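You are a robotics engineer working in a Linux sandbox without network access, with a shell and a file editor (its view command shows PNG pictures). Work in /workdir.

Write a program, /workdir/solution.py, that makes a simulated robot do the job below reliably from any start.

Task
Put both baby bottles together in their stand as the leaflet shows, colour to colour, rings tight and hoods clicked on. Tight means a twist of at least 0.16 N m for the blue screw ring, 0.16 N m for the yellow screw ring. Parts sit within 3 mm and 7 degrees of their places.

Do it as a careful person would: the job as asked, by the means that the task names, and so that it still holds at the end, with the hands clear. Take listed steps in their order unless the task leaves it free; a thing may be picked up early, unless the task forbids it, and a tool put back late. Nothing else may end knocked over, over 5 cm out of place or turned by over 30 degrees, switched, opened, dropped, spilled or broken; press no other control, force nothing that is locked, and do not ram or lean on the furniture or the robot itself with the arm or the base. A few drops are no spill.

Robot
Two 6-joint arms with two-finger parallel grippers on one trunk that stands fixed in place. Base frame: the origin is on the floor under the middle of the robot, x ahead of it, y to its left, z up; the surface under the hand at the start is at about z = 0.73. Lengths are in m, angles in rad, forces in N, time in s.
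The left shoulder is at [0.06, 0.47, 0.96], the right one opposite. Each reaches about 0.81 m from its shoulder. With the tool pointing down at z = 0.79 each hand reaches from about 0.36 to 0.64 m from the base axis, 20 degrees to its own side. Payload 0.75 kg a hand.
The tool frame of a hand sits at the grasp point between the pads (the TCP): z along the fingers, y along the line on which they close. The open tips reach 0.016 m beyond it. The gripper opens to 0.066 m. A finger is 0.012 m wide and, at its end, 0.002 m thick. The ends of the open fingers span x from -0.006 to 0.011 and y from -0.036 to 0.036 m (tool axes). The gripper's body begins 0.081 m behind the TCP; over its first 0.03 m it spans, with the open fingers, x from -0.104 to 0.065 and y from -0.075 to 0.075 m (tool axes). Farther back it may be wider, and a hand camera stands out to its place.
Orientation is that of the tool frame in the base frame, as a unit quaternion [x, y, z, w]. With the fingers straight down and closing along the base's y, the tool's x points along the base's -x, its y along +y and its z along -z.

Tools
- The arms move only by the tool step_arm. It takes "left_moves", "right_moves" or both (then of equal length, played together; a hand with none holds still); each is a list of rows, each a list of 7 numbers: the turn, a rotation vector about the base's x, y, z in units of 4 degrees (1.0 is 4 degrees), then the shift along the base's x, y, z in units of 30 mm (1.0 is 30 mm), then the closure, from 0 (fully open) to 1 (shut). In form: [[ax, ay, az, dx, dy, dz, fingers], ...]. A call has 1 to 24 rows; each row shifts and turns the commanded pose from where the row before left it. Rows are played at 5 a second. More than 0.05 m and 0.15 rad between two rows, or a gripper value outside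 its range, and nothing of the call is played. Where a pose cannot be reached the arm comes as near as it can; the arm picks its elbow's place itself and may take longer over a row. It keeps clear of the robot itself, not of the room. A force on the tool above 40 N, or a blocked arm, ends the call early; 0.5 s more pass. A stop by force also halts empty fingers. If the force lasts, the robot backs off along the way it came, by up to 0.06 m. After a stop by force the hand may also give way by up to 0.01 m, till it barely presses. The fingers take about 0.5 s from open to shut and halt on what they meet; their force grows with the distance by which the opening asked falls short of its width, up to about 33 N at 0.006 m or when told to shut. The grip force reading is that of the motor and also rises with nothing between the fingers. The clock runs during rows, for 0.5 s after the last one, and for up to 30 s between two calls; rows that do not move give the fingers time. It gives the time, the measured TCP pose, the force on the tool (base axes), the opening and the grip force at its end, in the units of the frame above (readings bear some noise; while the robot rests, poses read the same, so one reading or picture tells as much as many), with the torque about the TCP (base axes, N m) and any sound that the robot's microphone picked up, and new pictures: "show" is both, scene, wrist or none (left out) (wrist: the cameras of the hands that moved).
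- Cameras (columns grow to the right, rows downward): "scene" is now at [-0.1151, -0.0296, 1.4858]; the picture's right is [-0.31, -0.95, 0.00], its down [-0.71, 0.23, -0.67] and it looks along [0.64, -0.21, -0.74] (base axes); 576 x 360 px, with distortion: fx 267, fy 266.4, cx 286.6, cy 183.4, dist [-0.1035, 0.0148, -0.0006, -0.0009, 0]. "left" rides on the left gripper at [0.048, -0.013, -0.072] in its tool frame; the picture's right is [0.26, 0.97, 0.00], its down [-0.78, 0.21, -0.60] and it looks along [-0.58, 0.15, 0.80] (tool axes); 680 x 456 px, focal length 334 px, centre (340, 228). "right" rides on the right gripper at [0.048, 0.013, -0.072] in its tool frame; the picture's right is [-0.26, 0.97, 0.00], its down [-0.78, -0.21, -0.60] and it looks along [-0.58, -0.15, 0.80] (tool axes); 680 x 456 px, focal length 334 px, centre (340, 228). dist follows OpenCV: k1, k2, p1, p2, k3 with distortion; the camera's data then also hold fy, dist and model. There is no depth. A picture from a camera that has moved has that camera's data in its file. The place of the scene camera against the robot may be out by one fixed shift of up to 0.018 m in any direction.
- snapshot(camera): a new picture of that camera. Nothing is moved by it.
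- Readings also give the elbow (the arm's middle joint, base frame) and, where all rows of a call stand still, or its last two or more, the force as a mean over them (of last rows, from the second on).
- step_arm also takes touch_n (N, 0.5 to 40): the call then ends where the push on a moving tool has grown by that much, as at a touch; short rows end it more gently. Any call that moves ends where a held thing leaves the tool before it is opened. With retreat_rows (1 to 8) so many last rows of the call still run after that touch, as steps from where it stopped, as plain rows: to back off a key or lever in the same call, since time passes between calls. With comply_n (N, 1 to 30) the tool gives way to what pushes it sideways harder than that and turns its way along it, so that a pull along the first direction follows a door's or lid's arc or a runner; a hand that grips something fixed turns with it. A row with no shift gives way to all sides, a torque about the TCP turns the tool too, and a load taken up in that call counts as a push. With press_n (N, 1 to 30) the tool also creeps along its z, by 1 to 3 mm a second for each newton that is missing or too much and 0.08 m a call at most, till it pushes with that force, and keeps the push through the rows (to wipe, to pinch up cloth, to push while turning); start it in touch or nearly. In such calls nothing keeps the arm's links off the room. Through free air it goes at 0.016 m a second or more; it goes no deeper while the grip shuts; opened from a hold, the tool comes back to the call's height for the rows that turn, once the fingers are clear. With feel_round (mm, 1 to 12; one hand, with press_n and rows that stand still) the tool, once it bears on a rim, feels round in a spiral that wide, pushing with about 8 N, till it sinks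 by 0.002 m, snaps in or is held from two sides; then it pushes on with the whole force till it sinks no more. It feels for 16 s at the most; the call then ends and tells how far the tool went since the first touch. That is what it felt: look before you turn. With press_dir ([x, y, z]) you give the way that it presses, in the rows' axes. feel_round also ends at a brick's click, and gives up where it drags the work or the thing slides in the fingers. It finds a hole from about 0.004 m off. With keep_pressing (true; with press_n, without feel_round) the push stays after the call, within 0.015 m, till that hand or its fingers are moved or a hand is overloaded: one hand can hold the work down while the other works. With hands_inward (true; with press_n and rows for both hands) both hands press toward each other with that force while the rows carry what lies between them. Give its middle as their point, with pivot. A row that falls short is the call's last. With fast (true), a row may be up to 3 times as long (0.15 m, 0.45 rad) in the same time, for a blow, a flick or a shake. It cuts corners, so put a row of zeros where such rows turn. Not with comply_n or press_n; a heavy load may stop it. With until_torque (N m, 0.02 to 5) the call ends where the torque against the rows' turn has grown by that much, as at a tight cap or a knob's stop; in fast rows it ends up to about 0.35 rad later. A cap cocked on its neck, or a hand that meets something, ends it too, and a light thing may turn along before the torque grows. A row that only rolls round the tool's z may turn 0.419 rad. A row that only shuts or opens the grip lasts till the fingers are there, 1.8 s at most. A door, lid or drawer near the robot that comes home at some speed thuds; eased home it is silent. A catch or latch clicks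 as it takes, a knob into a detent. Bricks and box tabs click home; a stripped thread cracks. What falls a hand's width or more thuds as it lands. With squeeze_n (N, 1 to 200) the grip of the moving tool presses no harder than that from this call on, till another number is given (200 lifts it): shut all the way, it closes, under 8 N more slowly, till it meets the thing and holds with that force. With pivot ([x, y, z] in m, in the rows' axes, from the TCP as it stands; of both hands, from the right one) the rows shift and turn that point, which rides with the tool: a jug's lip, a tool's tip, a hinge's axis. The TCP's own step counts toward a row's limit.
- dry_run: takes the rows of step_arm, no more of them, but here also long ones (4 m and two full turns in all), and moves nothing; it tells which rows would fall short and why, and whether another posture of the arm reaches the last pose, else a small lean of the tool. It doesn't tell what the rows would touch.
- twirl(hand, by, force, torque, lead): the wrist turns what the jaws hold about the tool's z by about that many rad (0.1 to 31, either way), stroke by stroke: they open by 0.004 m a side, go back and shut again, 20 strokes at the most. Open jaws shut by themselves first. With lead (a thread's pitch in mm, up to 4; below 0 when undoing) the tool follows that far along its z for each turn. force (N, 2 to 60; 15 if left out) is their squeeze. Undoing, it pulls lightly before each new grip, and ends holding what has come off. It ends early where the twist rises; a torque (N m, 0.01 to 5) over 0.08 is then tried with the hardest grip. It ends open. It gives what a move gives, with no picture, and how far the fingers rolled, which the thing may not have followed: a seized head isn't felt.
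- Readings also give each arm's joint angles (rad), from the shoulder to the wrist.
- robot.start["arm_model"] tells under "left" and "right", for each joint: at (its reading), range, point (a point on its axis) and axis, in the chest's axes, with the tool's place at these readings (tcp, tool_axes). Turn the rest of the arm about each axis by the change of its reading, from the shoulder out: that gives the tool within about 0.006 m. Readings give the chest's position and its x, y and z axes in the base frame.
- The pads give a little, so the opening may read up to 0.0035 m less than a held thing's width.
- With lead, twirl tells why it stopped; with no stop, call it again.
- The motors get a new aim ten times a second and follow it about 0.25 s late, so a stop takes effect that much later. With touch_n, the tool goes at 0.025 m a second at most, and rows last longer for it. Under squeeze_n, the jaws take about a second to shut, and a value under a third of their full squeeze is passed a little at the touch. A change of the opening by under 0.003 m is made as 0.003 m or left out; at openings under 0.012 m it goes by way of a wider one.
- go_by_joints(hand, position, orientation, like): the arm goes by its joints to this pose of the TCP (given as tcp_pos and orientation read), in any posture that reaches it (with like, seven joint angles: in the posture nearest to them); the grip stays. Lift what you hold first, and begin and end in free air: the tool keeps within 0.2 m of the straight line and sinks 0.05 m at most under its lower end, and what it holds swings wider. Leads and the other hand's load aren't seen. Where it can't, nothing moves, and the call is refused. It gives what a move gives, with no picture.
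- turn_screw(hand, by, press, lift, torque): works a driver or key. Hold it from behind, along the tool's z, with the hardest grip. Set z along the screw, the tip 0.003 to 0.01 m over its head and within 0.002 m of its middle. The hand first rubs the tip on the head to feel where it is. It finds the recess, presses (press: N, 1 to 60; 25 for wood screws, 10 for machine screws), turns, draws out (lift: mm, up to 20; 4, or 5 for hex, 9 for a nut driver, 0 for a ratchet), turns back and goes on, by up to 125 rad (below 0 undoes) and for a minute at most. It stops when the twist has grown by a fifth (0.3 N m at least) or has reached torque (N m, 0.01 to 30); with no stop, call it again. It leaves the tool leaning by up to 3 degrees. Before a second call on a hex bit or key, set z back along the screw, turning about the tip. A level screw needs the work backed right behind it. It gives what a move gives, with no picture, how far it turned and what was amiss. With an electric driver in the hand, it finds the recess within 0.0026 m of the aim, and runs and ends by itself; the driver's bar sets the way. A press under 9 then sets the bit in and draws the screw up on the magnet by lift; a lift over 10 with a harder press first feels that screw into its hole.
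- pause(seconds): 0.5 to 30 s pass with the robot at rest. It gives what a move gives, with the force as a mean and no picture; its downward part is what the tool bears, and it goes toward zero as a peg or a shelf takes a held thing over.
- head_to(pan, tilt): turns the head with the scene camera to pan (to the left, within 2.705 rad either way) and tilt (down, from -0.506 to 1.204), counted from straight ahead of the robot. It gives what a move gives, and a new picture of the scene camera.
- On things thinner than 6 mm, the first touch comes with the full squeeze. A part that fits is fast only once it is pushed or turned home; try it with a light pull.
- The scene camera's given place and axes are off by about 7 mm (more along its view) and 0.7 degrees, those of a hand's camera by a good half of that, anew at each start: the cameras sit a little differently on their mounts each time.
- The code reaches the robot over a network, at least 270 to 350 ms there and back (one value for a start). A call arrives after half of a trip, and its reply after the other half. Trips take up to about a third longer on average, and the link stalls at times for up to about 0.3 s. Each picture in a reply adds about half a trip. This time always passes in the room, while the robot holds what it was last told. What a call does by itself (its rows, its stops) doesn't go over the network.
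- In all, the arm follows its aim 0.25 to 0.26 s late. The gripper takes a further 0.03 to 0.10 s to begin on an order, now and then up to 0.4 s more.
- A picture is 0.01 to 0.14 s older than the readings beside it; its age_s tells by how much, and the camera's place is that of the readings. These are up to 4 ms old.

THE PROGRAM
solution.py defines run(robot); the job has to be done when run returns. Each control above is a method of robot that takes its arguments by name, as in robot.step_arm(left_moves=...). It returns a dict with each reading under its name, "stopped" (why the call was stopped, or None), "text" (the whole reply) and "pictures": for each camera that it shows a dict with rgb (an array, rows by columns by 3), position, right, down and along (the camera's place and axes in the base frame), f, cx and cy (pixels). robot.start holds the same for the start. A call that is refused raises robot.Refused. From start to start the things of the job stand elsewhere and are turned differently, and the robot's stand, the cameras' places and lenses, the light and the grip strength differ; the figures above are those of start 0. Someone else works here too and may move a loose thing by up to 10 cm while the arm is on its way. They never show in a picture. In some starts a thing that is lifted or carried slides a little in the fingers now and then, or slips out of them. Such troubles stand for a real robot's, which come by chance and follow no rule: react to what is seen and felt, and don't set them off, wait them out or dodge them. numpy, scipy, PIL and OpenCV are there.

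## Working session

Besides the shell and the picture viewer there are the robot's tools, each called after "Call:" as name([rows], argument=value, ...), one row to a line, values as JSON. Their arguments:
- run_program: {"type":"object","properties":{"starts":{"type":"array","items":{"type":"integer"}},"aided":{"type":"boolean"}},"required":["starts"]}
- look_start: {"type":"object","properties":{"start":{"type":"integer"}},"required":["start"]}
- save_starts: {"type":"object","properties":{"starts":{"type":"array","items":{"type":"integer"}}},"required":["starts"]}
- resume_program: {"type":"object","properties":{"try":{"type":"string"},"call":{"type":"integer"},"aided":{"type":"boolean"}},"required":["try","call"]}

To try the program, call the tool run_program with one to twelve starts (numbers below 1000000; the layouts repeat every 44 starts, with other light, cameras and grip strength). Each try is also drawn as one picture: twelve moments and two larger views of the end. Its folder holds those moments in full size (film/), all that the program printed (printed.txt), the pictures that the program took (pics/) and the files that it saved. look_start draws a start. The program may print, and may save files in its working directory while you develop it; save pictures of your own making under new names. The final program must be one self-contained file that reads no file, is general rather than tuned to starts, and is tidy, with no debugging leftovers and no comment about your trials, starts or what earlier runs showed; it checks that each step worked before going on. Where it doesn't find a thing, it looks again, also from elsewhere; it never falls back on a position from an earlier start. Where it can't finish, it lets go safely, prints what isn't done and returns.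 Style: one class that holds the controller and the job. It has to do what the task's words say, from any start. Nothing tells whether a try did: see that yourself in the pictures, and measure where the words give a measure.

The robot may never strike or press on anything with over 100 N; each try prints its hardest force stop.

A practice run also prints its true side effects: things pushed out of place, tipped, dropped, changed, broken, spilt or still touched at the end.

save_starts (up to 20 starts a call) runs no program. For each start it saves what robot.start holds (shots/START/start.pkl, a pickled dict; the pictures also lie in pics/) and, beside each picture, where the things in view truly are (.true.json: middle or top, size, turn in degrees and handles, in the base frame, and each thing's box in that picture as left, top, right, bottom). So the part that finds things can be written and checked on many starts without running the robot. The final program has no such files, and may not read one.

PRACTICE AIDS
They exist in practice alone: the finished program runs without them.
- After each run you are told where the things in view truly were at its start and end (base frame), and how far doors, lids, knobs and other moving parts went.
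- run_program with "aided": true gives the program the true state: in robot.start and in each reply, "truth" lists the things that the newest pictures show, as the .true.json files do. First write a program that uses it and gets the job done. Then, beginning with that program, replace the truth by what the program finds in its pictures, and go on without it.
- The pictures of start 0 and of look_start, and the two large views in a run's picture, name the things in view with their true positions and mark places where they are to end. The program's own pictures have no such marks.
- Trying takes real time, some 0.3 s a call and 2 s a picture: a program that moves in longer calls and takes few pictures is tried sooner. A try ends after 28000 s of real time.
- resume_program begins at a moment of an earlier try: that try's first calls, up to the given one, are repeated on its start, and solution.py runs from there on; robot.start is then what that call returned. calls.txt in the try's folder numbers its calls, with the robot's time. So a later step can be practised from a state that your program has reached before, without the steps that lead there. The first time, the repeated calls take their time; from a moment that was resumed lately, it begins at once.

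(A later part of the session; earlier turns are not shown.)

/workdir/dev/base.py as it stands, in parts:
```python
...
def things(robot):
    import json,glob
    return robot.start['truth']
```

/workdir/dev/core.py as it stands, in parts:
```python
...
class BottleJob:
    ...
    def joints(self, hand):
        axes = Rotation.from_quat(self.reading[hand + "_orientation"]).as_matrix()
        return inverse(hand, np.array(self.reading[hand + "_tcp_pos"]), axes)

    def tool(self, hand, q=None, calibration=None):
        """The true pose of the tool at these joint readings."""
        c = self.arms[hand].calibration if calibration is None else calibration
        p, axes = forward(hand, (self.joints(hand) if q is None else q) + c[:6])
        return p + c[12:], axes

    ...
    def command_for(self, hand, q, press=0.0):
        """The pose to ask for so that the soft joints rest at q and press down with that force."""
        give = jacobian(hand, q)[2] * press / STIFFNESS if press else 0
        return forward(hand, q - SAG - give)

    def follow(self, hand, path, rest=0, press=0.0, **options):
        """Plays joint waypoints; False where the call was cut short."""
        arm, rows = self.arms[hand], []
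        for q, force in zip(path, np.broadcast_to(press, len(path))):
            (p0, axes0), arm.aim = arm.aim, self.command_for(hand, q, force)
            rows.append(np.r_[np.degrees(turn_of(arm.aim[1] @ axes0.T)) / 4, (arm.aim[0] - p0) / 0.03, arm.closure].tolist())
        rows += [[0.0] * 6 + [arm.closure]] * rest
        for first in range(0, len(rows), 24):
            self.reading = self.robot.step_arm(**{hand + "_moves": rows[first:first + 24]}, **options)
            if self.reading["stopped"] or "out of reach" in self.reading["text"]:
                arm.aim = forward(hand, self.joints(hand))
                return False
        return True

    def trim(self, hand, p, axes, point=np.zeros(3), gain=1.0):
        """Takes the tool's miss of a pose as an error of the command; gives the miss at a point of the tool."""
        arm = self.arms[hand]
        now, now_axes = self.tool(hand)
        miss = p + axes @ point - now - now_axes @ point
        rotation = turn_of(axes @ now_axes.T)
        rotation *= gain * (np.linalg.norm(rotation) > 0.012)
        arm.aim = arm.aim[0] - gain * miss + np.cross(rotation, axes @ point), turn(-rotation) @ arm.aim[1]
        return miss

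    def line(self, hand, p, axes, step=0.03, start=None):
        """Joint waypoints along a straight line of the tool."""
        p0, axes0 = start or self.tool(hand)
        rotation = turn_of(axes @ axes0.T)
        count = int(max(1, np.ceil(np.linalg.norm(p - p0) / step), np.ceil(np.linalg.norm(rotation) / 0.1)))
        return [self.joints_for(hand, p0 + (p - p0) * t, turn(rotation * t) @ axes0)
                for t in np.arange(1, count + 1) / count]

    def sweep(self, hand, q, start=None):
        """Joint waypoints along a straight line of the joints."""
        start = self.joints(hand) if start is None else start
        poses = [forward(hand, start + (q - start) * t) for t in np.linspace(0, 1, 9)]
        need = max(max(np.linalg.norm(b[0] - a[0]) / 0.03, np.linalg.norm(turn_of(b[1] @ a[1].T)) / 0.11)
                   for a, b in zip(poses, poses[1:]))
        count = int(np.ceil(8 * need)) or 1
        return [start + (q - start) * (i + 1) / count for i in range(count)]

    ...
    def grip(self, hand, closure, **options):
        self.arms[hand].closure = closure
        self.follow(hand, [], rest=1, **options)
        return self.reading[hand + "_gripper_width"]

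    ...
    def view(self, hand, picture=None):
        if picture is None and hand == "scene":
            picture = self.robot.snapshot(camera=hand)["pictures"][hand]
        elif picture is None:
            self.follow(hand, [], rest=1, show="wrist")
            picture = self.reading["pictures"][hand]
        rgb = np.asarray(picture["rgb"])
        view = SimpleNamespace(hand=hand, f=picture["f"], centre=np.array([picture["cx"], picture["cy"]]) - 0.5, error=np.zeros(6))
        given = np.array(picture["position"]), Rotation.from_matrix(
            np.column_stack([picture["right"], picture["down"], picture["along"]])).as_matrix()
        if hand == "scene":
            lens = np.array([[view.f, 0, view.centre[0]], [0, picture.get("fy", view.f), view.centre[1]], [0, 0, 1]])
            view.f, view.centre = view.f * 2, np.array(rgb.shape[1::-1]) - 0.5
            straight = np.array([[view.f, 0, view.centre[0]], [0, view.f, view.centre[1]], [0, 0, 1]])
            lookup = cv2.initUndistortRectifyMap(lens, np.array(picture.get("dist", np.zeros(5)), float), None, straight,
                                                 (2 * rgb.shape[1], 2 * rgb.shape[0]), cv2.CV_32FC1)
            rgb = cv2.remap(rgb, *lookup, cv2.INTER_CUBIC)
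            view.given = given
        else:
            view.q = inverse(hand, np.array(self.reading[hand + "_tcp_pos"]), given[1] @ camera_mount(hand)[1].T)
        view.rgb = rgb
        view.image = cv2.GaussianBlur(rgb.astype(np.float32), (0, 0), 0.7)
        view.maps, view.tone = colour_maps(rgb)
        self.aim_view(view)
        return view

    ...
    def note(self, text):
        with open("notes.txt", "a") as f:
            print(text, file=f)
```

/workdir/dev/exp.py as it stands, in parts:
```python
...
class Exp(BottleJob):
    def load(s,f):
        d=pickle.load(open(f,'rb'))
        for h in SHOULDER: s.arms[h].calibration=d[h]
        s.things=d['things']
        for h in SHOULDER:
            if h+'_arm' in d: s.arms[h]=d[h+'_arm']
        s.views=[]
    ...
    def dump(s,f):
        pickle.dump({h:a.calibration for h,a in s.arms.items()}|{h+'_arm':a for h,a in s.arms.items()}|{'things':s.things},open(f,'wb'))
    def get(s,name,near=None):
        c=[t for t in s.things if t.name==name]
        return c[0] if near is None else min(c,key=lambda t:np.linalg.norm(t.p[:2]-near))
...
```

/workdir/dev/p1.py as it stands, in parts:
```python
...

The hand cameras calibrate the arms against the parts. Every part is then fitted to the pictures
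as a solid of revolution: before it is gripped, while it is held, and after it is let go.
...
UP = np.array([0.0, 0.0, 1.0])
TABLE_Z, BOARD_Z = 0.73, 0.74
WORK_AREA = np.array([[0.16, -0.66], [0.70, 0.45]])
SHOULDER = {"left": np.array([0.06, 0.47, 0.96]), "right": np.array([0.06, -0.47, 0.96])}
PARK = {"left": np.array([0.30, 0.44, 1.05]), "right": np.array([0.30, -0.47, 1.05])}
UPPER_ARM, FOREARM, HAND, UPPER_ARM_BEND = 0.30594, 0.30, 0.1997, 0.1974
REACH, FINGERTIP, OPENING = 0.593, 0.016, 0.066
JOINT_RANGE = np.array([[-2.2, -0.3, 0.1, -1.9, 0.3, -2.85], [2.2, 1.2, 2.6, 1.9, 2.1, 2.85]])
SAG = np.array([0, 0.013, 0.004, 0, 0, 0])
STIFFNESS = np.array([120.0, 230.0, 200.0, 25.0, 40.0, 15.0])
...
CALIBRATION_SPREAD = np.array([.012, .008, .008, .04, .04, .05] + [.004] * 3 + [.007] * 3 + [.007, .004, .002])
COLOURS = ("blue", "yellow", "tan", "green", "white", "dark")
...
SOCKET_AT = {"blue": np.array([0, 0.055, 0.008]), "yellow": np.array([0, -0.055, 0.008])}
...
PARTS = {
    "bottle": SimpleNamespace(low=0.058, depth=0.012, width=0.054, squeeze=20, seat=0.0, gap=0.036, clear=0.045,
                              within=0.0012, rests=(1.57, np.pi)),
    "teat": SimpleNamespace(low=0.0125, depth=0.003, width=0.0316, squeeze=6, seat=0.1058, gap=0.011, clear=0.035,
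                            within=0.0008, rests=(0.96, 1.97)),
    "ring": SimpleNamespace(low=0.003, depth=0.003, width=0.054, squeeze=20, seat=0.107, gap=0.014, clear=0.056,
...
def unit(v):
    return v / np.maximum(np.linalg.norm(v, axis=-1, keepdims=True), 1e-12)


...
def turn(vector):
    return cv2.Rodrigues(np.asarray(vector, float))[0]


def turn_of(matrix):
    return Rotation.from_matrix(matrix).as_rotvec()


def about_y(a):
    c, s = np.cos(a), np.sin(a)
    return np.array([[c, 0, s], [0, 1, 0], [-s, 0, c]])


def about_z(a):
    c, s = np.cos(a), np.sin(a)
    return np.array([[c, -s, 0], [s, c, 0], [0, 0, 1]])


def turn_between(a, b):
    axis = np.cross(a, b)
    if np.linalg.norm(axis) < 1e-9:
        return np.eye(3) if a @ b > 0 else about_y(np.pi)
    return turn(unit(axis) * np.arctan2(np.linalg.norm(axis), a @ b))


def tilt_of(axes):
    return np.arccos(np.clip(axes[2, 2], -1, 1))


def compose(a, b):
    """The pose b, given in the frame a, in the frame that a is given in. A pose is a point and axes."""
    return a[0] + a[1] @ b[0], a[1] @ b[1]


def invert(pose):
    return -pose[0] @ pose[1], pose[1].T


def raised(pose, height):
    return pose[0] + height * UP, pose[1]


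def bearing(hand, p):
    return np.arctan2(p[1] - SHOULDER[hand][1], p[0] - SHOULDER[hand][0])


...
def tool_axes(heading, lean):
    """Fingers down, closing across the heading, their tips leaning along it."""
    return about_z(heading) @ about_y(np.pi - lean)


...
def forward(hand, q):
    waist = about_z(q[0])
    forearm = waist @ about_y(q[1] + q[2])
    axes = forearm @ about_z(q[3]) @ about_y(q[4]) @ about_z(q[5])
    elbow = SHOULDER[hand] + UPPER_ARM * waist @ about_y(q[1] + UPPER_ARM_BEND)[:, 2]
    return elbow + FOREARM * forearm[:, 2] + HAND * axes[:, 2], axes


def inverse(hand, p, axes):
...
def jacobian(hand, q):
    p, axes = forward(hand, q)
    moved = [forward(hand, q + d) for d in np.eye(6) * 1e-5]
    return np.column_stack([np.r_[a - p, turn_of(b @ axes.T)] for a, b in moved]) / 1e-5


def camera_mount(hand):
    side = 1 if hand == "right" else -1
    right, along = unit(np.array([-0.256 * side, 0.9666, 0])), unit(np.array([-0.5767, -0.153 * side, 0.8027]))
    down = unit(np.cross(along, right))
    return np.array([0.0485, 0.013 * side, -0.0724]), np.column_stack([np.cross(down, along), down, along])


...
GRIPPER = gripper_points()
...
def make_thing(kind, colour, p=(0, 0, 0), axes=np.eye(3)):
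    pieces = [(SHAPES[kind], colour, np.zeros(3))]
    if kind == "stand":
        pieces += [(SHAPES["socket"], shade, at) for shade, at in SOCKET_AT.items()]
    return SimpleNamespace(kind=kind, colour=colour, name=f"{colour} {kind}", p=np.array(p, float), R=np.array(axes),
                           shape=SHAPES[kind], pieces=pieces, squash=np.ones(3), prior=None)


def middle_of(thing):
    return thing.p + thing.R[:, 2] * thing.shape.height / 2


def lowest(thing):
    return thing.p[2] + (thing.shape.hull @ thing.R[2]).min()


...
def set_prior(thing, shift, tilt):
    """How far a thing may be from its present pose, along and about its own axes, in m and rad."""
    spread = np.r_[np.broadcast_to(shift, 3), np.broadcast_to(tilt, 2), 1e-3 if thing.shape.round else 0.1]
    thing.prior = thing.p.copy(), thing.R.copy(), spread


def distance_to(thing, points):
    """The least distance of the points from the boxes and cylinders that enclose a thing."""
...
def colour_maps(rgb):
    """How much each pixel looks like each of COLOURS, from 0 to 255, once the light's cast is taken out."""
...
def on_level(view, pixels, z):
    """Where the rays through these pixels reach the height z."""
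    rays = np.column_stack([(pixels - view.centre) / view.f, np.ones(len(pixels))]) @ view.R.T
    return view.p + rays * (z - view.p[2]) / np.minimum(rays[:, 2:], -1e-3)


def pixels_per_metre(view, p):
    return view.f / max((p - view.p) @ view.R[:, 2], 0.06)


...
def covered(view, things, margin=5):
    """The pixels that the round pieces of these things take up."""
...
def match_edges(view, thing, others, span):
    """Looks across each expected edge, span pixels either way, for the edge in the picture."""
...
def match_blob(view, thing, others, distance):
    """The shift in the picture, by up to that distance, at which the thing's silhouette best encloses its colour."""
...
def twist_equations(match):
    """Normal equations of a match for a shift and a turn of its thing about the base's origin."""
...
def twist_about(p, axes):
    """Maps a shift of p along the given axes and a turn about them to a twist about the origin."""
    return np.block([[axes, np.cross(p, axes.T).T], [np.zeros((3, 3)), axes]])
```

```bash
cd /workdir && cat > dev/p2.py <<'E'
class BottleJob:
    """The controller and the job. A step that fails raises RuntimeError; the job then looks again and retries."""

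    def __init__(self, robot):
        self.robot, self.reading = robot, robot.start
        self.arms = {hand: SimpleNamespace(calibration=np.zeros(15), aim=forward(hand, self.joints(hand) - SAG),
                                           closure=0.0, load=None, grasp=None) for hand in SHOULDER}
        self.rng = np.random.default_rng(0)
        self.scene_error = np.zeros(6)
        self.board, self.stand = make_thing("board", "green"), make_thing("stand", "white")
        self.loose = [make_thing(kind, "tan" if kind == "teat" else colour) for kind in PARTS for colour in SOCKET_AT]
        self.things = []
        self.stacks = {}
        self.done = set()
        self.sounds = ""

    # Kinematics

    def joints(self, hand):
        axes = Rotation.from_quat(self.reading[hand + "_orientation"]).as_matrix()
        return inverse(hand, np.array(self.reading[hand + "_tcp_pos"]), axes)

    def tool(self, hand, q=None, calibration=None):
        """The true pose of the tool at these joint readings."""
        c = self.arms[hand].calibration if calibration is None else calibration
        p, axes = forward(hand, (self.joints(hand) if q is None else q) + c[:6])
        return p + c[12:], axes

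    def camera(self, hand, q, calibration=None):
        c = self.arms[hand].calibration if calibration is None else calibration
        offset, mount = camera_mount(hand)
        return compose(self.tool(hand, q, c), (offset + c[6:9], turn(c[9:12]) @ mount))

    def joints_for(self, hand, pose):
        c = self.arms[hand].calibration
        return inverse(hand, pose[0] - c[12:], pose[1]) - c[:6]

    def line(self, hand, pose, step=0.03, start=None):
        """Joint waypoints along a straight line of the tool."""
        p, axes = start or self.tool(hand)
        shift, rotation = pose[0] - p, turn_of(pose[1] @ axes.T)
        count = int(max(1, np.ceil(np.linalg.norm(shift) / step), np.ceil(np.linalg.norm(rotation) / 0.1)))
        return [self.joints_for(hand, (p + shift * t, turn(rotation * t) @ axes)) for t in np.arange(1, count + 1) / count]

    @staticmethod
    def sweep(hand, start, end):
        """Joint waypoints along a straight line of the joints."""
        poses = [forward(hand, start + (end - start) * t) for t in np.linspace(0, 1, 9)]
        need = max(max(np.linalg.norm(b[0] - a[0]) / 0.028, np.linalg.norm(turn_of(b[1] @ a[1].T)) / 0.11)
                   for a, b in zip(poses, poses[1:]))
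        count = int(np.ceil(8 * need)) or 1
        return [start + (end - start) * (i + 1) / count for i in range(count)]

    # Room to move

    def ground(self, points):
        on_board = (abs((points - self.board.p) @ self.board.R)[..., :2] < self.board.shape.half).all(-1)
        return np.where(on_board, BOARD_Z, TABLE_Z)

    def room(self, pose, ignore=(), extra=()):
        """The least distance of the open gripper, and of extra points on it, from the table, the things and the leaflet."""
        local = np.vstack([GRIPPER, *extra])
        points = local @ pose[1].T + pose[0]
        over = points[:, 2] - self.ground(points) + np.where(local[:, 2] > -0.01, 0.012, 0)
        before_leaflet = self.board.p[0] + 0.23 + 0.6 * (points[:, 2] - TABLE_Z) - points[:, 0]
        near = [thing for thing in self.things if thing is not self.board and not any(thing is other for other in ignore)
                and np.linalg.norm(thing.p - pose[0]) < 0.35]
        return min(over.min(), before_leaflet.min() + 0.01, *(distance_to(thing, points) for thing in near))

    def strain(self, hand, pose):
        """How awkward a pose is for the arm; infinite where it can't take it."""
        reach = np.linalg.norm(pose[0] - self.arms[hand].calibration[12:] - HAND * pose[1][:, 2] - SHOULDER[hand])
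        if reach > REACH:
            return np.inf
        q = self.joints_for(hand, pose)
        if (q < JOINT_RANGE[0]).any() or (q > JOINT_RANGE[1]).any():
            return np.inf
        return 8 * max(0, reach - 0.56) + 0.6 * max(0, 0.6 - q[4]) + 0.1 * abs(q[3]) + 0.1 * abs(q[5])

    def effort(self, hand, pose, rise, ignore):
        """The cost of coming down to a pose from that far above it."""
        cost = self.strain(hand, pose)
        if cost < np.inf:
            cost = (cost + self.strain(hand, raised(pose, rise))) / 2 + (np.pi - tilt_of(pose[1])) ** 2
        if cost < np.inf:
            room = min(self.room(raised(pose, height), ignore) for height in (0, 0.025))
            cost += 60 * max(0, 0.015 - room) if room > 0.004 else np.inf
        return cost

    # Motion

    def command_for(self, hand, q, press=0.0):
        """The pose to ask for so that the soft joints rest at q and press down with that force."""
        give = jacobian(hand, q)[2] * press / STIFFNESS if press else 0
        return forward(hand, q - SAG - give)

    def follow(self, hand, path, rest=0, press=0.0, **options):
        """Plays joint waypoints, then that many rows at rest."""
        arm, rows = self.arms[hand], []
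        for q, force in zip(path, np.broadcast_to(press, len(path))):
            (p, axes), arm.aim = arm.aim, self.command_for(hand, q, force)
            row = np.r_[turn_of(arm.aim[1] @ axes.T), arm.aim[0] - p]
            count = 1 + int(max(np.linalg.norm(row[:3]) / 0.145, np.linalg.norm(row[3:]) / 0.048))
            rows += [[*(row / count / np.repeat([np.radians(4), 0.03], 3)).tolist(), arm.closure]] * count
        rows += [[0.0] * 6 + [arm.closure]] * rest
        for first in range(0, len(rows), 24):
            self.reading = self.robot.step_arm(**{hand + "_moves": rows[first:first + 24]}, **options)
            self.log(hand)  #D
            self.sounds += " ".join(line for line in self.reading["text"].splitlines() if line.startswith("heard"))
            if self.reading["stopped"] or "out of reach" in self.reading["text"]:
                arm.aim = forward(hand, self.joints(hand))
                raise RuntimeError(f"the {hand} arm stopped short: {self.reading['stopped'] or 'out of reach'}")

    def grip(self, hand, closure, **options):
        self.arms[hand].closure = closure
        self.follow(hand, [], rest=1, **options)
        return self.reading[hand + "_gripper_width"]

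    def trim(self, hand, pose, point=np.zeros(3), gain=1.0):
        """Takes the tool's miss of a pose as an error of the command; gives the miss at a point of the tool."""
        arm, (p, axes), (now, now_axes) = self.arms[hand], pose, self.tool(hand)
        miss = p + axes @ point - now - now_axes @ point
        rotation = turn_of(axes @ now_axes.T)
        rotation *= gain * (np.linalg.norm(rotation) > 0.012)
        arm.aim = arm.aim[0] - gain * miss + np.cross(rotation, axes @ point), turn(-rotation) @ arm.aim[1]
        return miss

    def settle(self, hand, pose, point=np.zeros(3), within=0.001, tries=5):
        """Comes down to a pose, always the same way for the joints' friction, till a point of the tool is in place."""
        arm = self.arms[hand]
        start = pose[0] + 0.024 * UP + 0.01 * unit(np.cross(UP, pose[0] - SHOULDER[hand])), pose[1]
        corner = raised(pose, 0.014)
        for attempt in range(tries):
            path = self.line(hand, start, 0.015)
            self.follow(hand, path + path[-1:] + self.line(hand, corner, 0.004, start) + self.line(hand, pose, 0.0025, corner), 1)
            miss = self.trim(hand, pose, point, 0)
            askew = np.linalg.norm(turn_of(pose[1] @ self.tool(hand)[1].T))
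            self.note(f"      settle {attempt} miss {np.round(miss * 1000, 1)} {askew:.3f}")  #D
            if np.linalg.norm(miss[:2]) < within and abs(miss[2]) < 0.003 and askew < 0.02:
                arm.aim = arm.aim[0] - miss[2] * UP, arm.aim[1]
                return
            self.trim(hand, pose, point, 0.7 if attempt else 1.0)
        if np.linalg.norm(miss) > 0.006:
            raise RuntimeError(f"the {hand} hand doesn't come to its place")

    def travel(self, hand, goal):
        """Goes to a pose in free air, no higher than the things on the way ask for."""
        arm, start = self.arms[hand], self.tool(hand)
        extra = [arm.load.shape.hull @ arm.grasp[1] + invert(arm.grasp)[0]] if arm.load else []
        wanted = min(0.022, self.room(goal, [arm.load], extra) - 0.003)
        for lift in np.arange(0, 0.3, 0.02):
            first = raised(start, lift)
            last = raised(goal, max(0, first[0][2] - goal[0][2]) if lift else 0)
            across = self.sweep(hand, self.joints_for(hand, first), self.joints_for(hand, last))
            if all(self.room(pose, [arm.load], extra) > wanted for pose in [first] + [self.tool(hand, q) for q in across]):
                break
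        else:
            raise RuntimeError(f"the {hand} hand finds no free way")
        rise = self.line(hand, first, 0.015, start) if lift else []
        descent = self.line(hand, goal, 0.02, last) if last[0][2] > goal[0][2] else []
        self.follow(hand, rise + rise[-1:] + across + across[-1:] * 2 + descent, rest=1)
        if np.linalg.norm(self.tool(hand)[0] - goal[0]) > 0.04:
            raise RuntimeError(f"the {hand} hand was held up on its way")

    def park(self, hand):
        if np.linalg.norm(self.tool(hand)[0] - PARK[hand]) > 0.04:
            self.travel(hand, (PARK[hand], tool_axes(0, 0)))

    def make_way_for(self, hand):
        self.park("left" if hand == "right" else "right")

    # Seeing

    def scene_view(self, pan=-0.1, tilt=0.85):
        self.reading = self.robot.head_to(pan=pan, tilt=tilt)
        picture = self.reading["pictures"]["scene"]
        rgb = np.asarray(picture["rgb"])
        view = SimpleNamespace(hand=None, f=2 * picture["f"], centre=np.array(rgb.shape[1::-1]) - 0.5, error=self.scene_error)
        lens = np.array([[picture["f"], 0, picture["cx"] - 0.5], [0, picture.get("fy", picture["f"]), picture["cy"] - 0.5], [0, 0, 1]])
        straight = np.array([[view.f, 0, view.centre[0]], [0, view.f, view.centre[1]], [0, 0, 1]])
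        lookup = cv2.initUndistortRectifyMap(lens, np.array(picture.get("dist", np.zeros(5)), float), None, straight,
                                             (2 * rgb.shape[1], 2 * rgb.shape[0]), cv2.CV_32FC1)
        view.given = np.array(picture["position"]), self.camera_axes(picture)
        return self.develop(view, cv2.remap(rgb, *lookup, cv2.INTER_CUBIC))

    def hand_view(self, hand):
        self.follow(hand, [], rest=1, show="wrist")
        picture = self.reading["pictures"][hand]
        view = SimpleNamespace(hand=hand, f=picture["f"], centre=np.array([picture["cx"], picture["cy"]]) - 0.5, error=np.zeros(6))
        view.q = inverse(hand, np.array(self.reading[hand + "_tcp_pos"]), self.camera_axes(picture) @ camera_mount(hand)[1].T)
        return self.develop(view, np.asarray(picture["rgb"]))

    @staticmethod
    def camera_axes(picture):
        return Rotation.from_matrix(np.column_stack([picture["right"], picture["down"], picture["along"]])).as_matrix()

    def develop(self, view, rgb):
        self.keep(view, rgb)  #D
        view.image = (cv2.GaussianBlur(rgb.astype(np.float32), (0, 0), 0.7) * 100).astype(np.uint16)
        view.maps = colour_maps(rgb)
        self.aim_view(view)
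        return view

    def aim_view(self, view):
        p, axes = self.camera(view.hand, view.q) if view.hand else view.given
        view.p, view.R = p + view.error[:3], turn(view.error[3:]) @ axes

    def look_around(self, hand, points):
        """A picture of each point that the hand can get a view of, each from another side."""
        self.make_way_for(hand)
        views = []
        for point in points:
            for _ in range(200):
                heading = bearing(hand, point) + self.rng.uniform(-0.7, 0.7)
                axes = tool_axes(heading, self.rng.uniform(-0.1, 0.55)) @ about_z(self.rng.choice([-1.4, -0.7, 0, 0, 0.7, 1.4]))
                sight = axes @ [self.rng.uniform(-0.5, -0.25), self.rng.uniform(-0.2, 0.2), 1]
                offset = axes @ camera_mount(hand)[0]
                height = max(0.92, point[2] + 0.1) + self.rng.uniform(0, 0.06)
                pose = point + sight * (height + offset[2] - point[2]) / sight[2] - offset, axes
                if self.strain(hand, pose) < 0.45 and self.room(pose) > 0.035:
                    self.travel(hand, pose)
                    views.append(self.hand_view(hand))
                    break
        return views

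    def adjust(self, matches, things, calibrate=False):
        """One Gauss-Newton step on the things' poses and, if asked, on the arms' calibration and each view's own error."""
        matches = [match for match in matches if match is not None and len(match.points)]
        views = list({id(match.view): match.view for match in matches}.values()) if calibrate else []
        column, spreads, misses = {}, [], []

        def add(key, spread, miss):
            column[key] = slice(len(spreads), len(spreads) + len(spread))
            spreads.extend(spread)
            misses.extend(miss)

        for thing in things:
            p, axes, spread = thing.prior
            rotation = turn_of(turn_between(axes[:, 2], thing.R[:, 2]) if thing.shape.round else thing.R @ axes.T)
            add(id(thing), spread, np.r_[(thing.p - p) @ thing.R, rotation @ thing.R])
        for hand in self.arms if calibrate else ():
            add(hand, CALIBRATION_SPREAD, self.arms[hand].calibration)
        for view in views:
            add(id(view), np.repeat((0.0003, 0.001) if view.hand else (0.015, 0.015), 3), view.error)
        normal = np.diag(np.array(spreads) ** -2.0)
        gradient = normal @ misses
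        motions = {}
        for view in views:
            motion = np.zeros((6, len(spreads)))
            motion[:, column[id(view)]] = np.eye(6)
            if view.hand:
                p, axes = self.camera(view.hand, view.q)
                for i, d in enumerate(np.eye(15) * 1e-5):
                    moved, turned = self.camera(view.hand, view.q, self.arms[view.hand].calibration + d)
                    motion[:, column[view.hand].start + i] = np.r_[moved - p, turn_of(turned @ axes.T)] / 1e-5
            motions[id(view)] = twist_about(view.p, np.eye(3)) @ motion
        for match in matches:
            motion = -motions[id(match.view)] if calibrate else np.zeros((6, len(spreads)))
            motion[:, column[id(match.thing)]] = twist_about(match.thing.p, match.thing.R)
            square, slope = twist_equations(match)
            used = np.flatnonzero(motion.any(0))
            normal[np.ix_(used, used)] += motion[:, used].T @ square @ motion[:, used]
            gradient += motion.T @ slope
        step = -np.linalg.solve(normal, gradient)
        for thing in things:
            change = step[column[id(thing)]]
            thing.p, thing.R = thing.p + thing.R @ change[:3], thing.R @ turn(change[3:])
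        for hand in self.arms if calibrate else ():
            self.arms[hand].calibration = self.arms[hand].calibration + step[column[hand]]
        for view in views:
            view.error = view.error + step[column[id(view)]]
            self.aim_view(view)

    def fit(self, views, things, distances=(), spans=(10, 6, 4, 3, 2), calibrate=False):
        """Fits the things to the pictures, by colour within the distances, then by edges within the spans.

        Gives the share of each one's outline that the pictures confirm."""
        for distance in distances:
            matches = [match_blob(view, thing, self.things, distance) for view in views for thing in things]
            for _ in range(6 if calibrate else 3):
                self.adjust(matches, things, calibrate)
            for view in views:
                self.aim_view(view)
        for span in spans:
            matches = [match_edges(view, thing, self.things, span) for view in views for thing in things]
            for _ in range(3):
                self.adjust(matches, things, calibrate)
        own = [[match for match in matches if match is not None and match.thing is thing] for thing in things]
        return [sum(match.confirmed for match in some) / max(30, sum(match.expected for match in some)) for some in own]

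    def knows(self, thing):
        return any(thing is other for other in self.things)

    def forget(self, thing):
        self.things = [other for other in self.things if other is not thing]

    def near_edge(self, p):
        outside = (abs((p - self.board.p) @ self.board.R)[:2] - self.board.shape.half).max()
        return abs(outside) < 0.03

    def guesses(self, view, thing, attitudes):
        """Poses on the table at which the thing would explain a patch of its colour, best first."""
        shape, colour, offset = thing.pieces[-1]
        patches = np.where(covered(view, self.things), 0, view.maps[COLOURS.index(colour)])
        scale = pixels_per_metre(view, on_level(view, view.centre[None], BOARD_Z)[0].clip([0.2, -0.5, 0], [0.6, 0.3, 1]))
        step = max(3, int(0.014 * scale))
        rows, columns = np.nonzero(cv2.blur(patches, (3 * step, 3 * step))[::step, ::step] > 50)
        pixels = np.column_stack([columns, rows]) * step
        found = []
        for axes in attitudes:
            middle = axes @ (offset + UP * shape.height / 2)
            foot = -(shape.hull @ axes[2]).min() if thing.shape.round else 0
            places = on_level(view, pixels, BOARD_Z + foot + middle[2])
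            for pixel, place in zip(pixels, places):
                if (place[:2] > WORK_AREA[0]).all() and (place[:2] < WORK_AREA[1]).all():
                    level = self.ground(place) + foot + middle[2]
                    thing.p, thing.R = on_level(view, pixel[None], level)[0] - middle, axes
                    match = match_blob(view, thing, self.things, 0.009)
                    if match is not None:
                        p = on_level(view, (pixel + match.shift)[None], level)[0] - middle
                        found.append((match.score * min(1, match.count / 30), p, axes))
        best = []
        for _, p, axes in sorted(found, key=lambda guess: -guess[0]):
            if len(best) < 3 and all(np.linalg.norm(p - a) > 0.015 or np.linalg.norm(axes - b) > 0.9 for a, b in best):
                best.append((p, axes))
        return best

    def locate(self, thing, views):
        """Fits a thing that is roughly placed; one that seems to stand flat is set on what it stands on."""
        flat = not thing.shape.round or (not any(view.hand for view in views) and tilt_of(thing.R) < 0.01)
        set_prior(thing, [0.012, 0.012, 0.0005 if flat else 0.005], 0.003 if flat else 0.25)
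        share, = self.fit(views, [thing], (0.012,), (12, 8, 6, 4, 3, 2))
        if not flat and tilt_of(thing.R) < 0.07 and abs(lowest(thing) - self.ground(thing.p)) < 0.004:
            thing.p, thing.R = np.r_[middle_of(thing)[:2], self.ground(thing.p)], np.eye(3)
            set_prior(thing, [0.003, 0.003, 0.0003], 0.001)
            share, = self.fit(views, [thing], spans=(4, 3, 2))
        return share

    def search(self, thing, views, upright=True, enough=0.5):
        """Looks for a thing among what the known things don't explain, and adds it to them if it is found."""
        self.forget(thing)
        if thing is self.stand:
            attitudes = [self.board.R @ about_z(a) for a in np.arange(24) * np.pi / 12]
        elif upright:
            attitudes = [np.eye(3)]
        else:
            attitudes = [about_z(a) @ about_y(tilt) for tilt in PARTS[thing.kind].rests
                         for a in np.arange(1 if tilt > 3 else 12) * np.pi / 6]
        best, before = (0, thing.p, thing.R), (thing.p, thing.R)
        for view in views:
            for thing.p, thing.R in self.guesses(view, thing, attitudes):
                share = self.locate(thing, views)
                self.note(f"      guess {thing.name} {share:.2f} {np.round(thing.p, 3)} {tilt_of(thing.R):.2f}")  #D
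                best = max(best, (share, thing.p, thing.R), key=lambda fit: fit[0])
                if share > enough + 0.2:
                    break
            if best[0] > enough + 0.1:
                break
        thing.p, thing.R = best[1:] if best[0] > enough else before
        if best[0] > enough:
            self.things.append(thing)
        return best[0] > enough

    def find_board(self, scene):
        rows, columns = np.nonzero(cv2.erode(scene.maps[COLOURS.index("green")], np.ones((3, 3), np.uint8)) > 150)
        points = on_level(scene, np.column_stack([columns, rows]), BOARD_Z)[:, :2]
        points = points[(points > WORK_AREA[0]).all(1) & (points < WORK_AREA[1]).all(1)]
        if len(points) < 2000:
            return False
        low, high = np.percentile(points, [0.5, 99.5], axis=0)
        self.board.p, self.board.R = np.r_[(low + high) / 2, TABLE_Z], np.eye(3)
        set_prior(self.board, [0.02, 0.02, 0.0005], 0.002)
        self.fit([scene], [self.board], spans=(20, 12, 6, 3))
        self.things = [self.board]
        return True

    def overview(self, scene):
        if not (self.find_board(scene) and self.search(self.stand, [scene], enough=0.35)):
            return False
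        for part in self.loose:
            self.search(part, [scene], enough=0.45)
        return True

    def calibrate(self, views, distances):
        """Fits both arms and all known things to the pictures together, and drops the things that they don't bear out."""
        for thing in self.things:
            level = not thing.shape.round or (tilt_of(thing.R) < 0.05 and not self.near_edge(thing.p))
            set_prior(thing, [0.02, 0.02, 0.0004 if level else 0.006], 0.002 if level else 0.2)
        shares = self.fit(views, self.things, distances, (10, 6, 4, 3, 2) if distances else (4, 3, 2), calibrate=True)
        self.note("calibrate " + " ".join(f"{t.name} {s:.2f}" for t, s in zip(self.things, shares)))  #D
        self.things = [thing for thing, share in zip(self.things, shares) if share > 0.45 or not thing.shape.round]
        return np.median(shares) > 0.5

    def identify(self, scene, views):
        """Calibrates the arms and finds the parts."""
        if not self.calibrate([scene] + views, (0.035, 0.012)):
            return False
        for upright in (True, False):
            for part in self.loose:
                if not self.knows(part):
                    self.search(part, views, upright)
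        self.calibrate([scene] + views, ())
        self.scene_error = scene.error
        for part in self.loose:
            if self.knows(part):
                self.locate(part, views)
        return True

    def survey(self):
        for hand in self.arms:
            self.travel(hand, (PARK[hand], tool_axes(0, 0)))
        for pan, tilt in ((-0.1, 0.85), (0.1, 0.95), (-0.3, 0.95)):
            scene = self.scene_view(pan, tilt)
            if not self.overview(scene):
                continue
            views = []
            for hand, side in (("right", -1), ("left", 1)):
                places = np.column_stack([np.resize([0.05, -0.04, 0.1], 9), side * np.linspace(0.24, -0.08, 9), np.full(9, 0.03)])
                views += self.look_around(hand, self.board.p + places)
            self.dump_survey(scene, views)  #D
            if self.identify(scene, views):
                return
            for arm in self.arms.values():
                arm.calibration = np.zeros(15)
            self.park("left")
        raise RuntimeError("the stand and the parts weren't found")

E
cat > dev/dbg2.py <<'E'
import pickle, time, os
np.set_printoptions(linewidth=200, suppress=True, legacy="1.25")
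def _note(self, text):
    with open("notes.txt", "a") as f: print(text, file=f)
def _log(self, hand):
    self.calls = getattr(self, "calls", 0) + 1
    r = self.reading
    for t in r.get("truth") or []:
        self.__dict__.setdefault("truth", {})
    if r["stopped"] or "heard" in r["text"]:
        self.note(f"   ! t={r['t']} {r['stopped']} {[l for l in r['text'].splitlines() if l.startswith('heard')]}")
def _keep(self, view, rgb):
    view.png = cv2.imencode(".png", rgb, [cv2.IMWRITE_PNG_COMPRESSION, 1])[1]
    view.truth = self.reading.get("truth"); view.t = self.reading.get("t")
def _slim(v): return SimpleNamespace(**{k: x for k, x in vars(v).items() if k not in ("image", "maps")})
def _dump_survey(self, scene, views):
    pickle.dump((_slim(scene), [_slim(v) for v in views]), open("survey.pkl", "wb"))
    if getattr(self, "only_survey", False): raise SystemExit
BottleJob.note, BottleJob.log, BottleJob.keep, BottleJob.dump_survey = _note, _log, _keep, _dump_survey
E
cat > dev/build.py <<'E'
import sys, re, os
d='/workdir/dev/'
parts=[open(d+f).read() for f in ('p1.py','p2.py','p3.py') if os.path.exists(d+f)]
s=''.join(parts)
open(d+'job.py','w').write(s+'\n\n'+open(d+'dbg2.py').read())
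clean=''.join(l for l in s.splitlines(True) if not l.rstrip().endswith('#D'))
open(d+'clean.py','w').write(clean)
if len(sys.argv)>1:
    if sys.argv[1]=='clean': open('/workdir/solution.py','w').write(clean)
    else: open('/workdir/solution.py','w').write(open(d+'job.py').read()+(open(d+sys.argv[1]).read() if sys.argv[1]!='debug' else ''))
E
cat > dev/r_survey.py <<'E'
def run(robot):
    J=BottleJob(robot); J.only_survey=True; t0=time.process_time()
    try: J.survey()
    except SystemExit: pass
    J.note(f'cpu {time.process_time()-t0:.1f}')
E
python3 dev/build.py r_survey.py
```

```text
(no output)
```

Call:
run_program(starts=[0,5,41], aided=true)

```text
start 0: the program ran to its end; ended at 129 s after 46 calls; force stops 0; side effects: none; picture: runs/031_start0/film.png
truly, at the start (base frame, m): blue baby bottle middle [0.466, -0.013, 0.796], turned -61.0 degrees; bottle teat middle [0.339, -0.103, 0.764], turned 94.0 degrees; yellow baby bottle middle [0.465, -0.388, 0.796], turned 48.0 degrees; bottle teat middle [0.551, -0.147, 0.764], turned -139.0 degrees; blue screw ring middle [0.313, -0.388, 0.75], turned 42.0 degrees; blue bottle hood middle [0.43, 0.067, 0.764], turned 90.0 degrees; yellow screw ring middle [0.333, -0.008, 0.75], turned 71.0 degrees; yellow bottle hood middle [0.431, -0.49, 0.754], turned 66.0 degrees; green draining board middle [0.42, -0.165, 0.735], turned -90.0 degrees; bottle stand middle [0.45, -0.165, 0.759], turned -90.0 degrees
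truly, at the end (base frame, m): blue baby bottle middle [0.466, -0.013, 0.796], turned -61.0 degrees; bottle teat middle [0.339, -0.103, 0.764], turned 94.0 degrees; yellow baby bottle middle [0.465, -0.388, 0.796], turned 48.0 degrees; bottle teat middle [0.551, -0.147, 0.764], turned -139.0 degrees; blue screw ring middle [0.313, -0.388, 0.75], turned 42.0 degrees; blue bottle hood middle [0.43, 0.067, 0.764], turned 90.0 degrees; yellow screw ring middle [0.333, -0.008, 0.75], turned 71.0 degrees; yellow bottle hood middle [0.431, -0.49, 0.754], turned 66.0 degrees; bottle stand middle [0.45, -0.165, 0.759], turned -90.0 degrees; green draining board middle [0.42, -0.165, 0.735], turned -90.0 degrees; bottle leaflet middle [0.731, -0.093, 0.863], turned -87.0 degrees

start 5: the program ran to its end; ended at 127 s after 44 calls; force stops 0; side effects: none; picture: runs/031_start5/film.png
truly, at the start (base frame, m): blue baby bottle middle [0.55, 0.053, 0.796], turned -131.0 degrees; bottle teat middle [0.36, -0.313, 0.759], turned 142.0 degrees; yellow baby bottle middle [0.335, -0.092, 0.796], turned -109.0 degrees; bottle teat middle [0.352, 0.039, 0.764], turned 154.0 degrees; blue screw ring middle [0.402, -0.209, 0.75], turned 130.0 degrees; blue bottle hood middle [0.481, 0.163, 0.764], turned -36.0 degrees; yellow screw ring middle [0.33, 0.215, 0.75], turned -113.0 degrees; yellow bottle hood middle [0.499, -0.284, 0.764], turned -152.0 degrees; bottle stand middle [0.45, -0.015, 0.759], turned -90.0 degrees; green draining board middle [0.42, -0.015, 0.735], turned -90.0 degrees
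truly, at the end (base frame, m): blue baby bottle middle [0.55, 0.053, 0.796], turned -131.0 degrees; bottle teat middle [0.36, -0.313, 0.759], turned 142.0 degrees; yellow baby bottle middle [0.335, -0.092, 0.796], turned -109.0 degrees; bottle teat middle [0.352, 0.039, 0.764], turned 154.0 degrees; blue screw ring middle [0.402, -0.209, 0.75], turned 130.0 degrees; blue bottle hood middle [0.481, 0.163, 0.764], turned -36.0 degrees; yellow screw ring middle [0.33, 0.215, 0.75], turned -113.0 degrees; yellow bottle hood middle [0.499, -0.284, 0.764], turned -152.0 degrees; green draining board middle [0.42, -0.015, 0.735], turned -90.0 degrees; bottle stand middle [0.45, -0.015, 0.759], turned -90.0 degrees; bottle leaflet middle [0.744, 0.01, 0.863], turned -88.0 degrees

start 41: the program ran to its end; ended at 129 s after 46 calls; force stops 0; side effects: none; picture: runs/031_start41/film.png
truly, at the start (base frame, m): blue baby bottle middle [0.551, -0.068, 0.796], turned 11.0 degrees; bottle teat middle [0.356, -0.201, 0.764], turned -15.0 degrees; yellow baby bottle middle [0.531, -0.294, 0.796], turned -128.0 degrees; bottle teat middle [0.615, -0.151, 0.744], turned 32.0 degrees; blue screw ring middle [0.316, -0.303, 0.75], turned -131.0 degrees; blue bottle hood middle [0.381, 0.106, 0.764], turned -134.0 degrees; yellow screw ring middle [0.325, 0.01, 0.75], turned 40.0 degrees; yellow bottle hood middle [0.423, -0.303, 0.764], turned 39.0 degrees; green draining board middle [0.42, -0.115, 0.735], turned -90.0 degrees; bottle stand middle [0.45, -0.115, 0.759], turned -90.0 degrees; bottle leaflet middle [0.74, -0.187, 0.863], turned -83.0 degrees
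truly, at the end (base frame, m): blue baby bottle middle [0.551, -0.068, 0.796], turned 11.0 degrees; bottle teat middle [0.356, -0.201, 0.764], turned -15.0 degrees; yellow baby bottle middle [0.531, -0.294, 0.796], turned -128.0 degrees; bottle teat middle [0.615, -0.151, 0.744], turned 32.0 degrees; blue screw ring middle [0.316, -0.303, 0.75], turned -131.0 degrees; blue bottle hood middle [0.381, 0.106, 0.764], turned -134.0 degrees; yellow screw ring middle [0.325, 0.01, 0.75], turned 40.0 degrees; yellow bottle hood middle [0.423, -0.303, 0.764], turned 39.0 degrees; bottle stand middle [0.45, -0.115, 0.759], turned -90.0 degrees; green draining board middle [0.42, -0.115, 0.735], turned -90.0 degrees; bottle leaflet middle [0.74, -0.187, 0.863], turned -83.0 degrees
```

```bash
cd /workdir; for d in runs/031*; do echo $d; cat $d/notes.txt; tail -5 $d/printed.txt; done
```

```text
runs/031_start0
      guess white stand 0.83 [ 0.452 -0.164  0.74 ] 0.00
      guess blue bottle 0.90 [ 0.468 -0.012  0.74 ] 0.00
      guess yellow bottle 0.85 [ 0.47  -0.387  0.74 ] 0.00
      guess tan teat 0.78 [ 0.553 -0.145  0.74 ] 0.00
      guess tan teat 0.72 [ 0.34  -0.102  0.74 ] 0.00
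      guess blue ring 0.86 [ 0.317 -0.389  0.74 ] 0.00
      guess yellow ring 0.93 [ 0.333 -0.008  0.74 ] 0.00
      guess blue hood 0.92 [0.428 0.068 0.74 ] 0.00
      guess yellow hood 0.97 [ 0.437 -0.49   0.73 ] 0.00
cpu 6.5
runs/031_start41
      guess white stand 0.77 [ 0.45  -0.118  0.74 ] 0.00
      guess blue bottle 0.82 [ 0.554 -0.071  0.74 ] 0.00
      guess yellow bottle 0.87 [ 0.529 -0.298  0.74 ] 0.00
      guess tan teat 0.91 [ 0.355 -0.203  0.74 ] 0.00
      guess tan teat 0.59 [ 0.607 -0.157  0.73 ] 0.00
      guess tan teat 0.60 [ 0.607 -0.158  0.73 ] 0.00
      guess blue ring 0.90 [ 0.313 -0.305  0.74 ] 0.00
      guess yellow ring 0.85 [0.325 0.008 0.74 ] 0.00
      guess blue hood 0.91 [0.382 0.105 0.74 ] 0.00
      guess yellow hood 1.00 [ 0.42  -0.306  0.74 ] 0.00
cpu 5.9
runs/031_start5
      guess white stand 0.80 [ 0.443 -0.022  0.74 ] 0.00
      guess blue bottle 0.85 [0.543 0.047 0.74 ] 0.00
      guess yellow bottle 0.91 [ 0.331 -0.098  0.74 ] 0.00
      guess tan teat 0.90 [0.346 0.032 0.74 ] 0.00
      guess tan teat 0.55 [ 0.36  -0.316  0.73 ] 0.00
      guess tan teat 0.52 [ 0.353 -0.312  0.74 ] 0.00
      guess blue ring 0.90 [ 0.398 -0.213  0.74 ] 0.00
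      guess yellow ring 0.88 [0.322 0.204 0.74 ] 0.00
      guess blue hood 0.99 [0.47  0.154 0.74 ] 0.00
      guess yellow hood 0.96 [ 0.494 -0.287  0.74 ] 0.00
cpu 6.7
```

```bash
cd /workdir; ls; ls dev tmp | head -120; wc -l dev/p1.py dev/p2.py dev/dbg2.py dev/build.py
```

```text
dev
pics
runs
shots
solution.py
start0
tmp
dev:
__pycache__
ba.py
base.py
build.py
clean.py
core.py
dbg.py
dbg2.py
exp.py
job.py
kin.py
mont.py
p1.py
p2.py
r_survey.py
refit.py
vis.py

tmp:
a.png
an.py
an2.py
an3.py
b.png
cal.pkl
cal_010_start1.pkl
cal_012_start13.pkl
k1.py
k2.py
lay.py
m.png
n.py
par.json
s1.py
s2.py
s3.py
s4.py
snd.py
t1.py
t2.py
t3.py
t4.py
t5.py
v1.py
  464 dev/p1.py
  427 dev/p2.py
   19 dev/dbg2.py
   10 dev/build.py
  920 total
```

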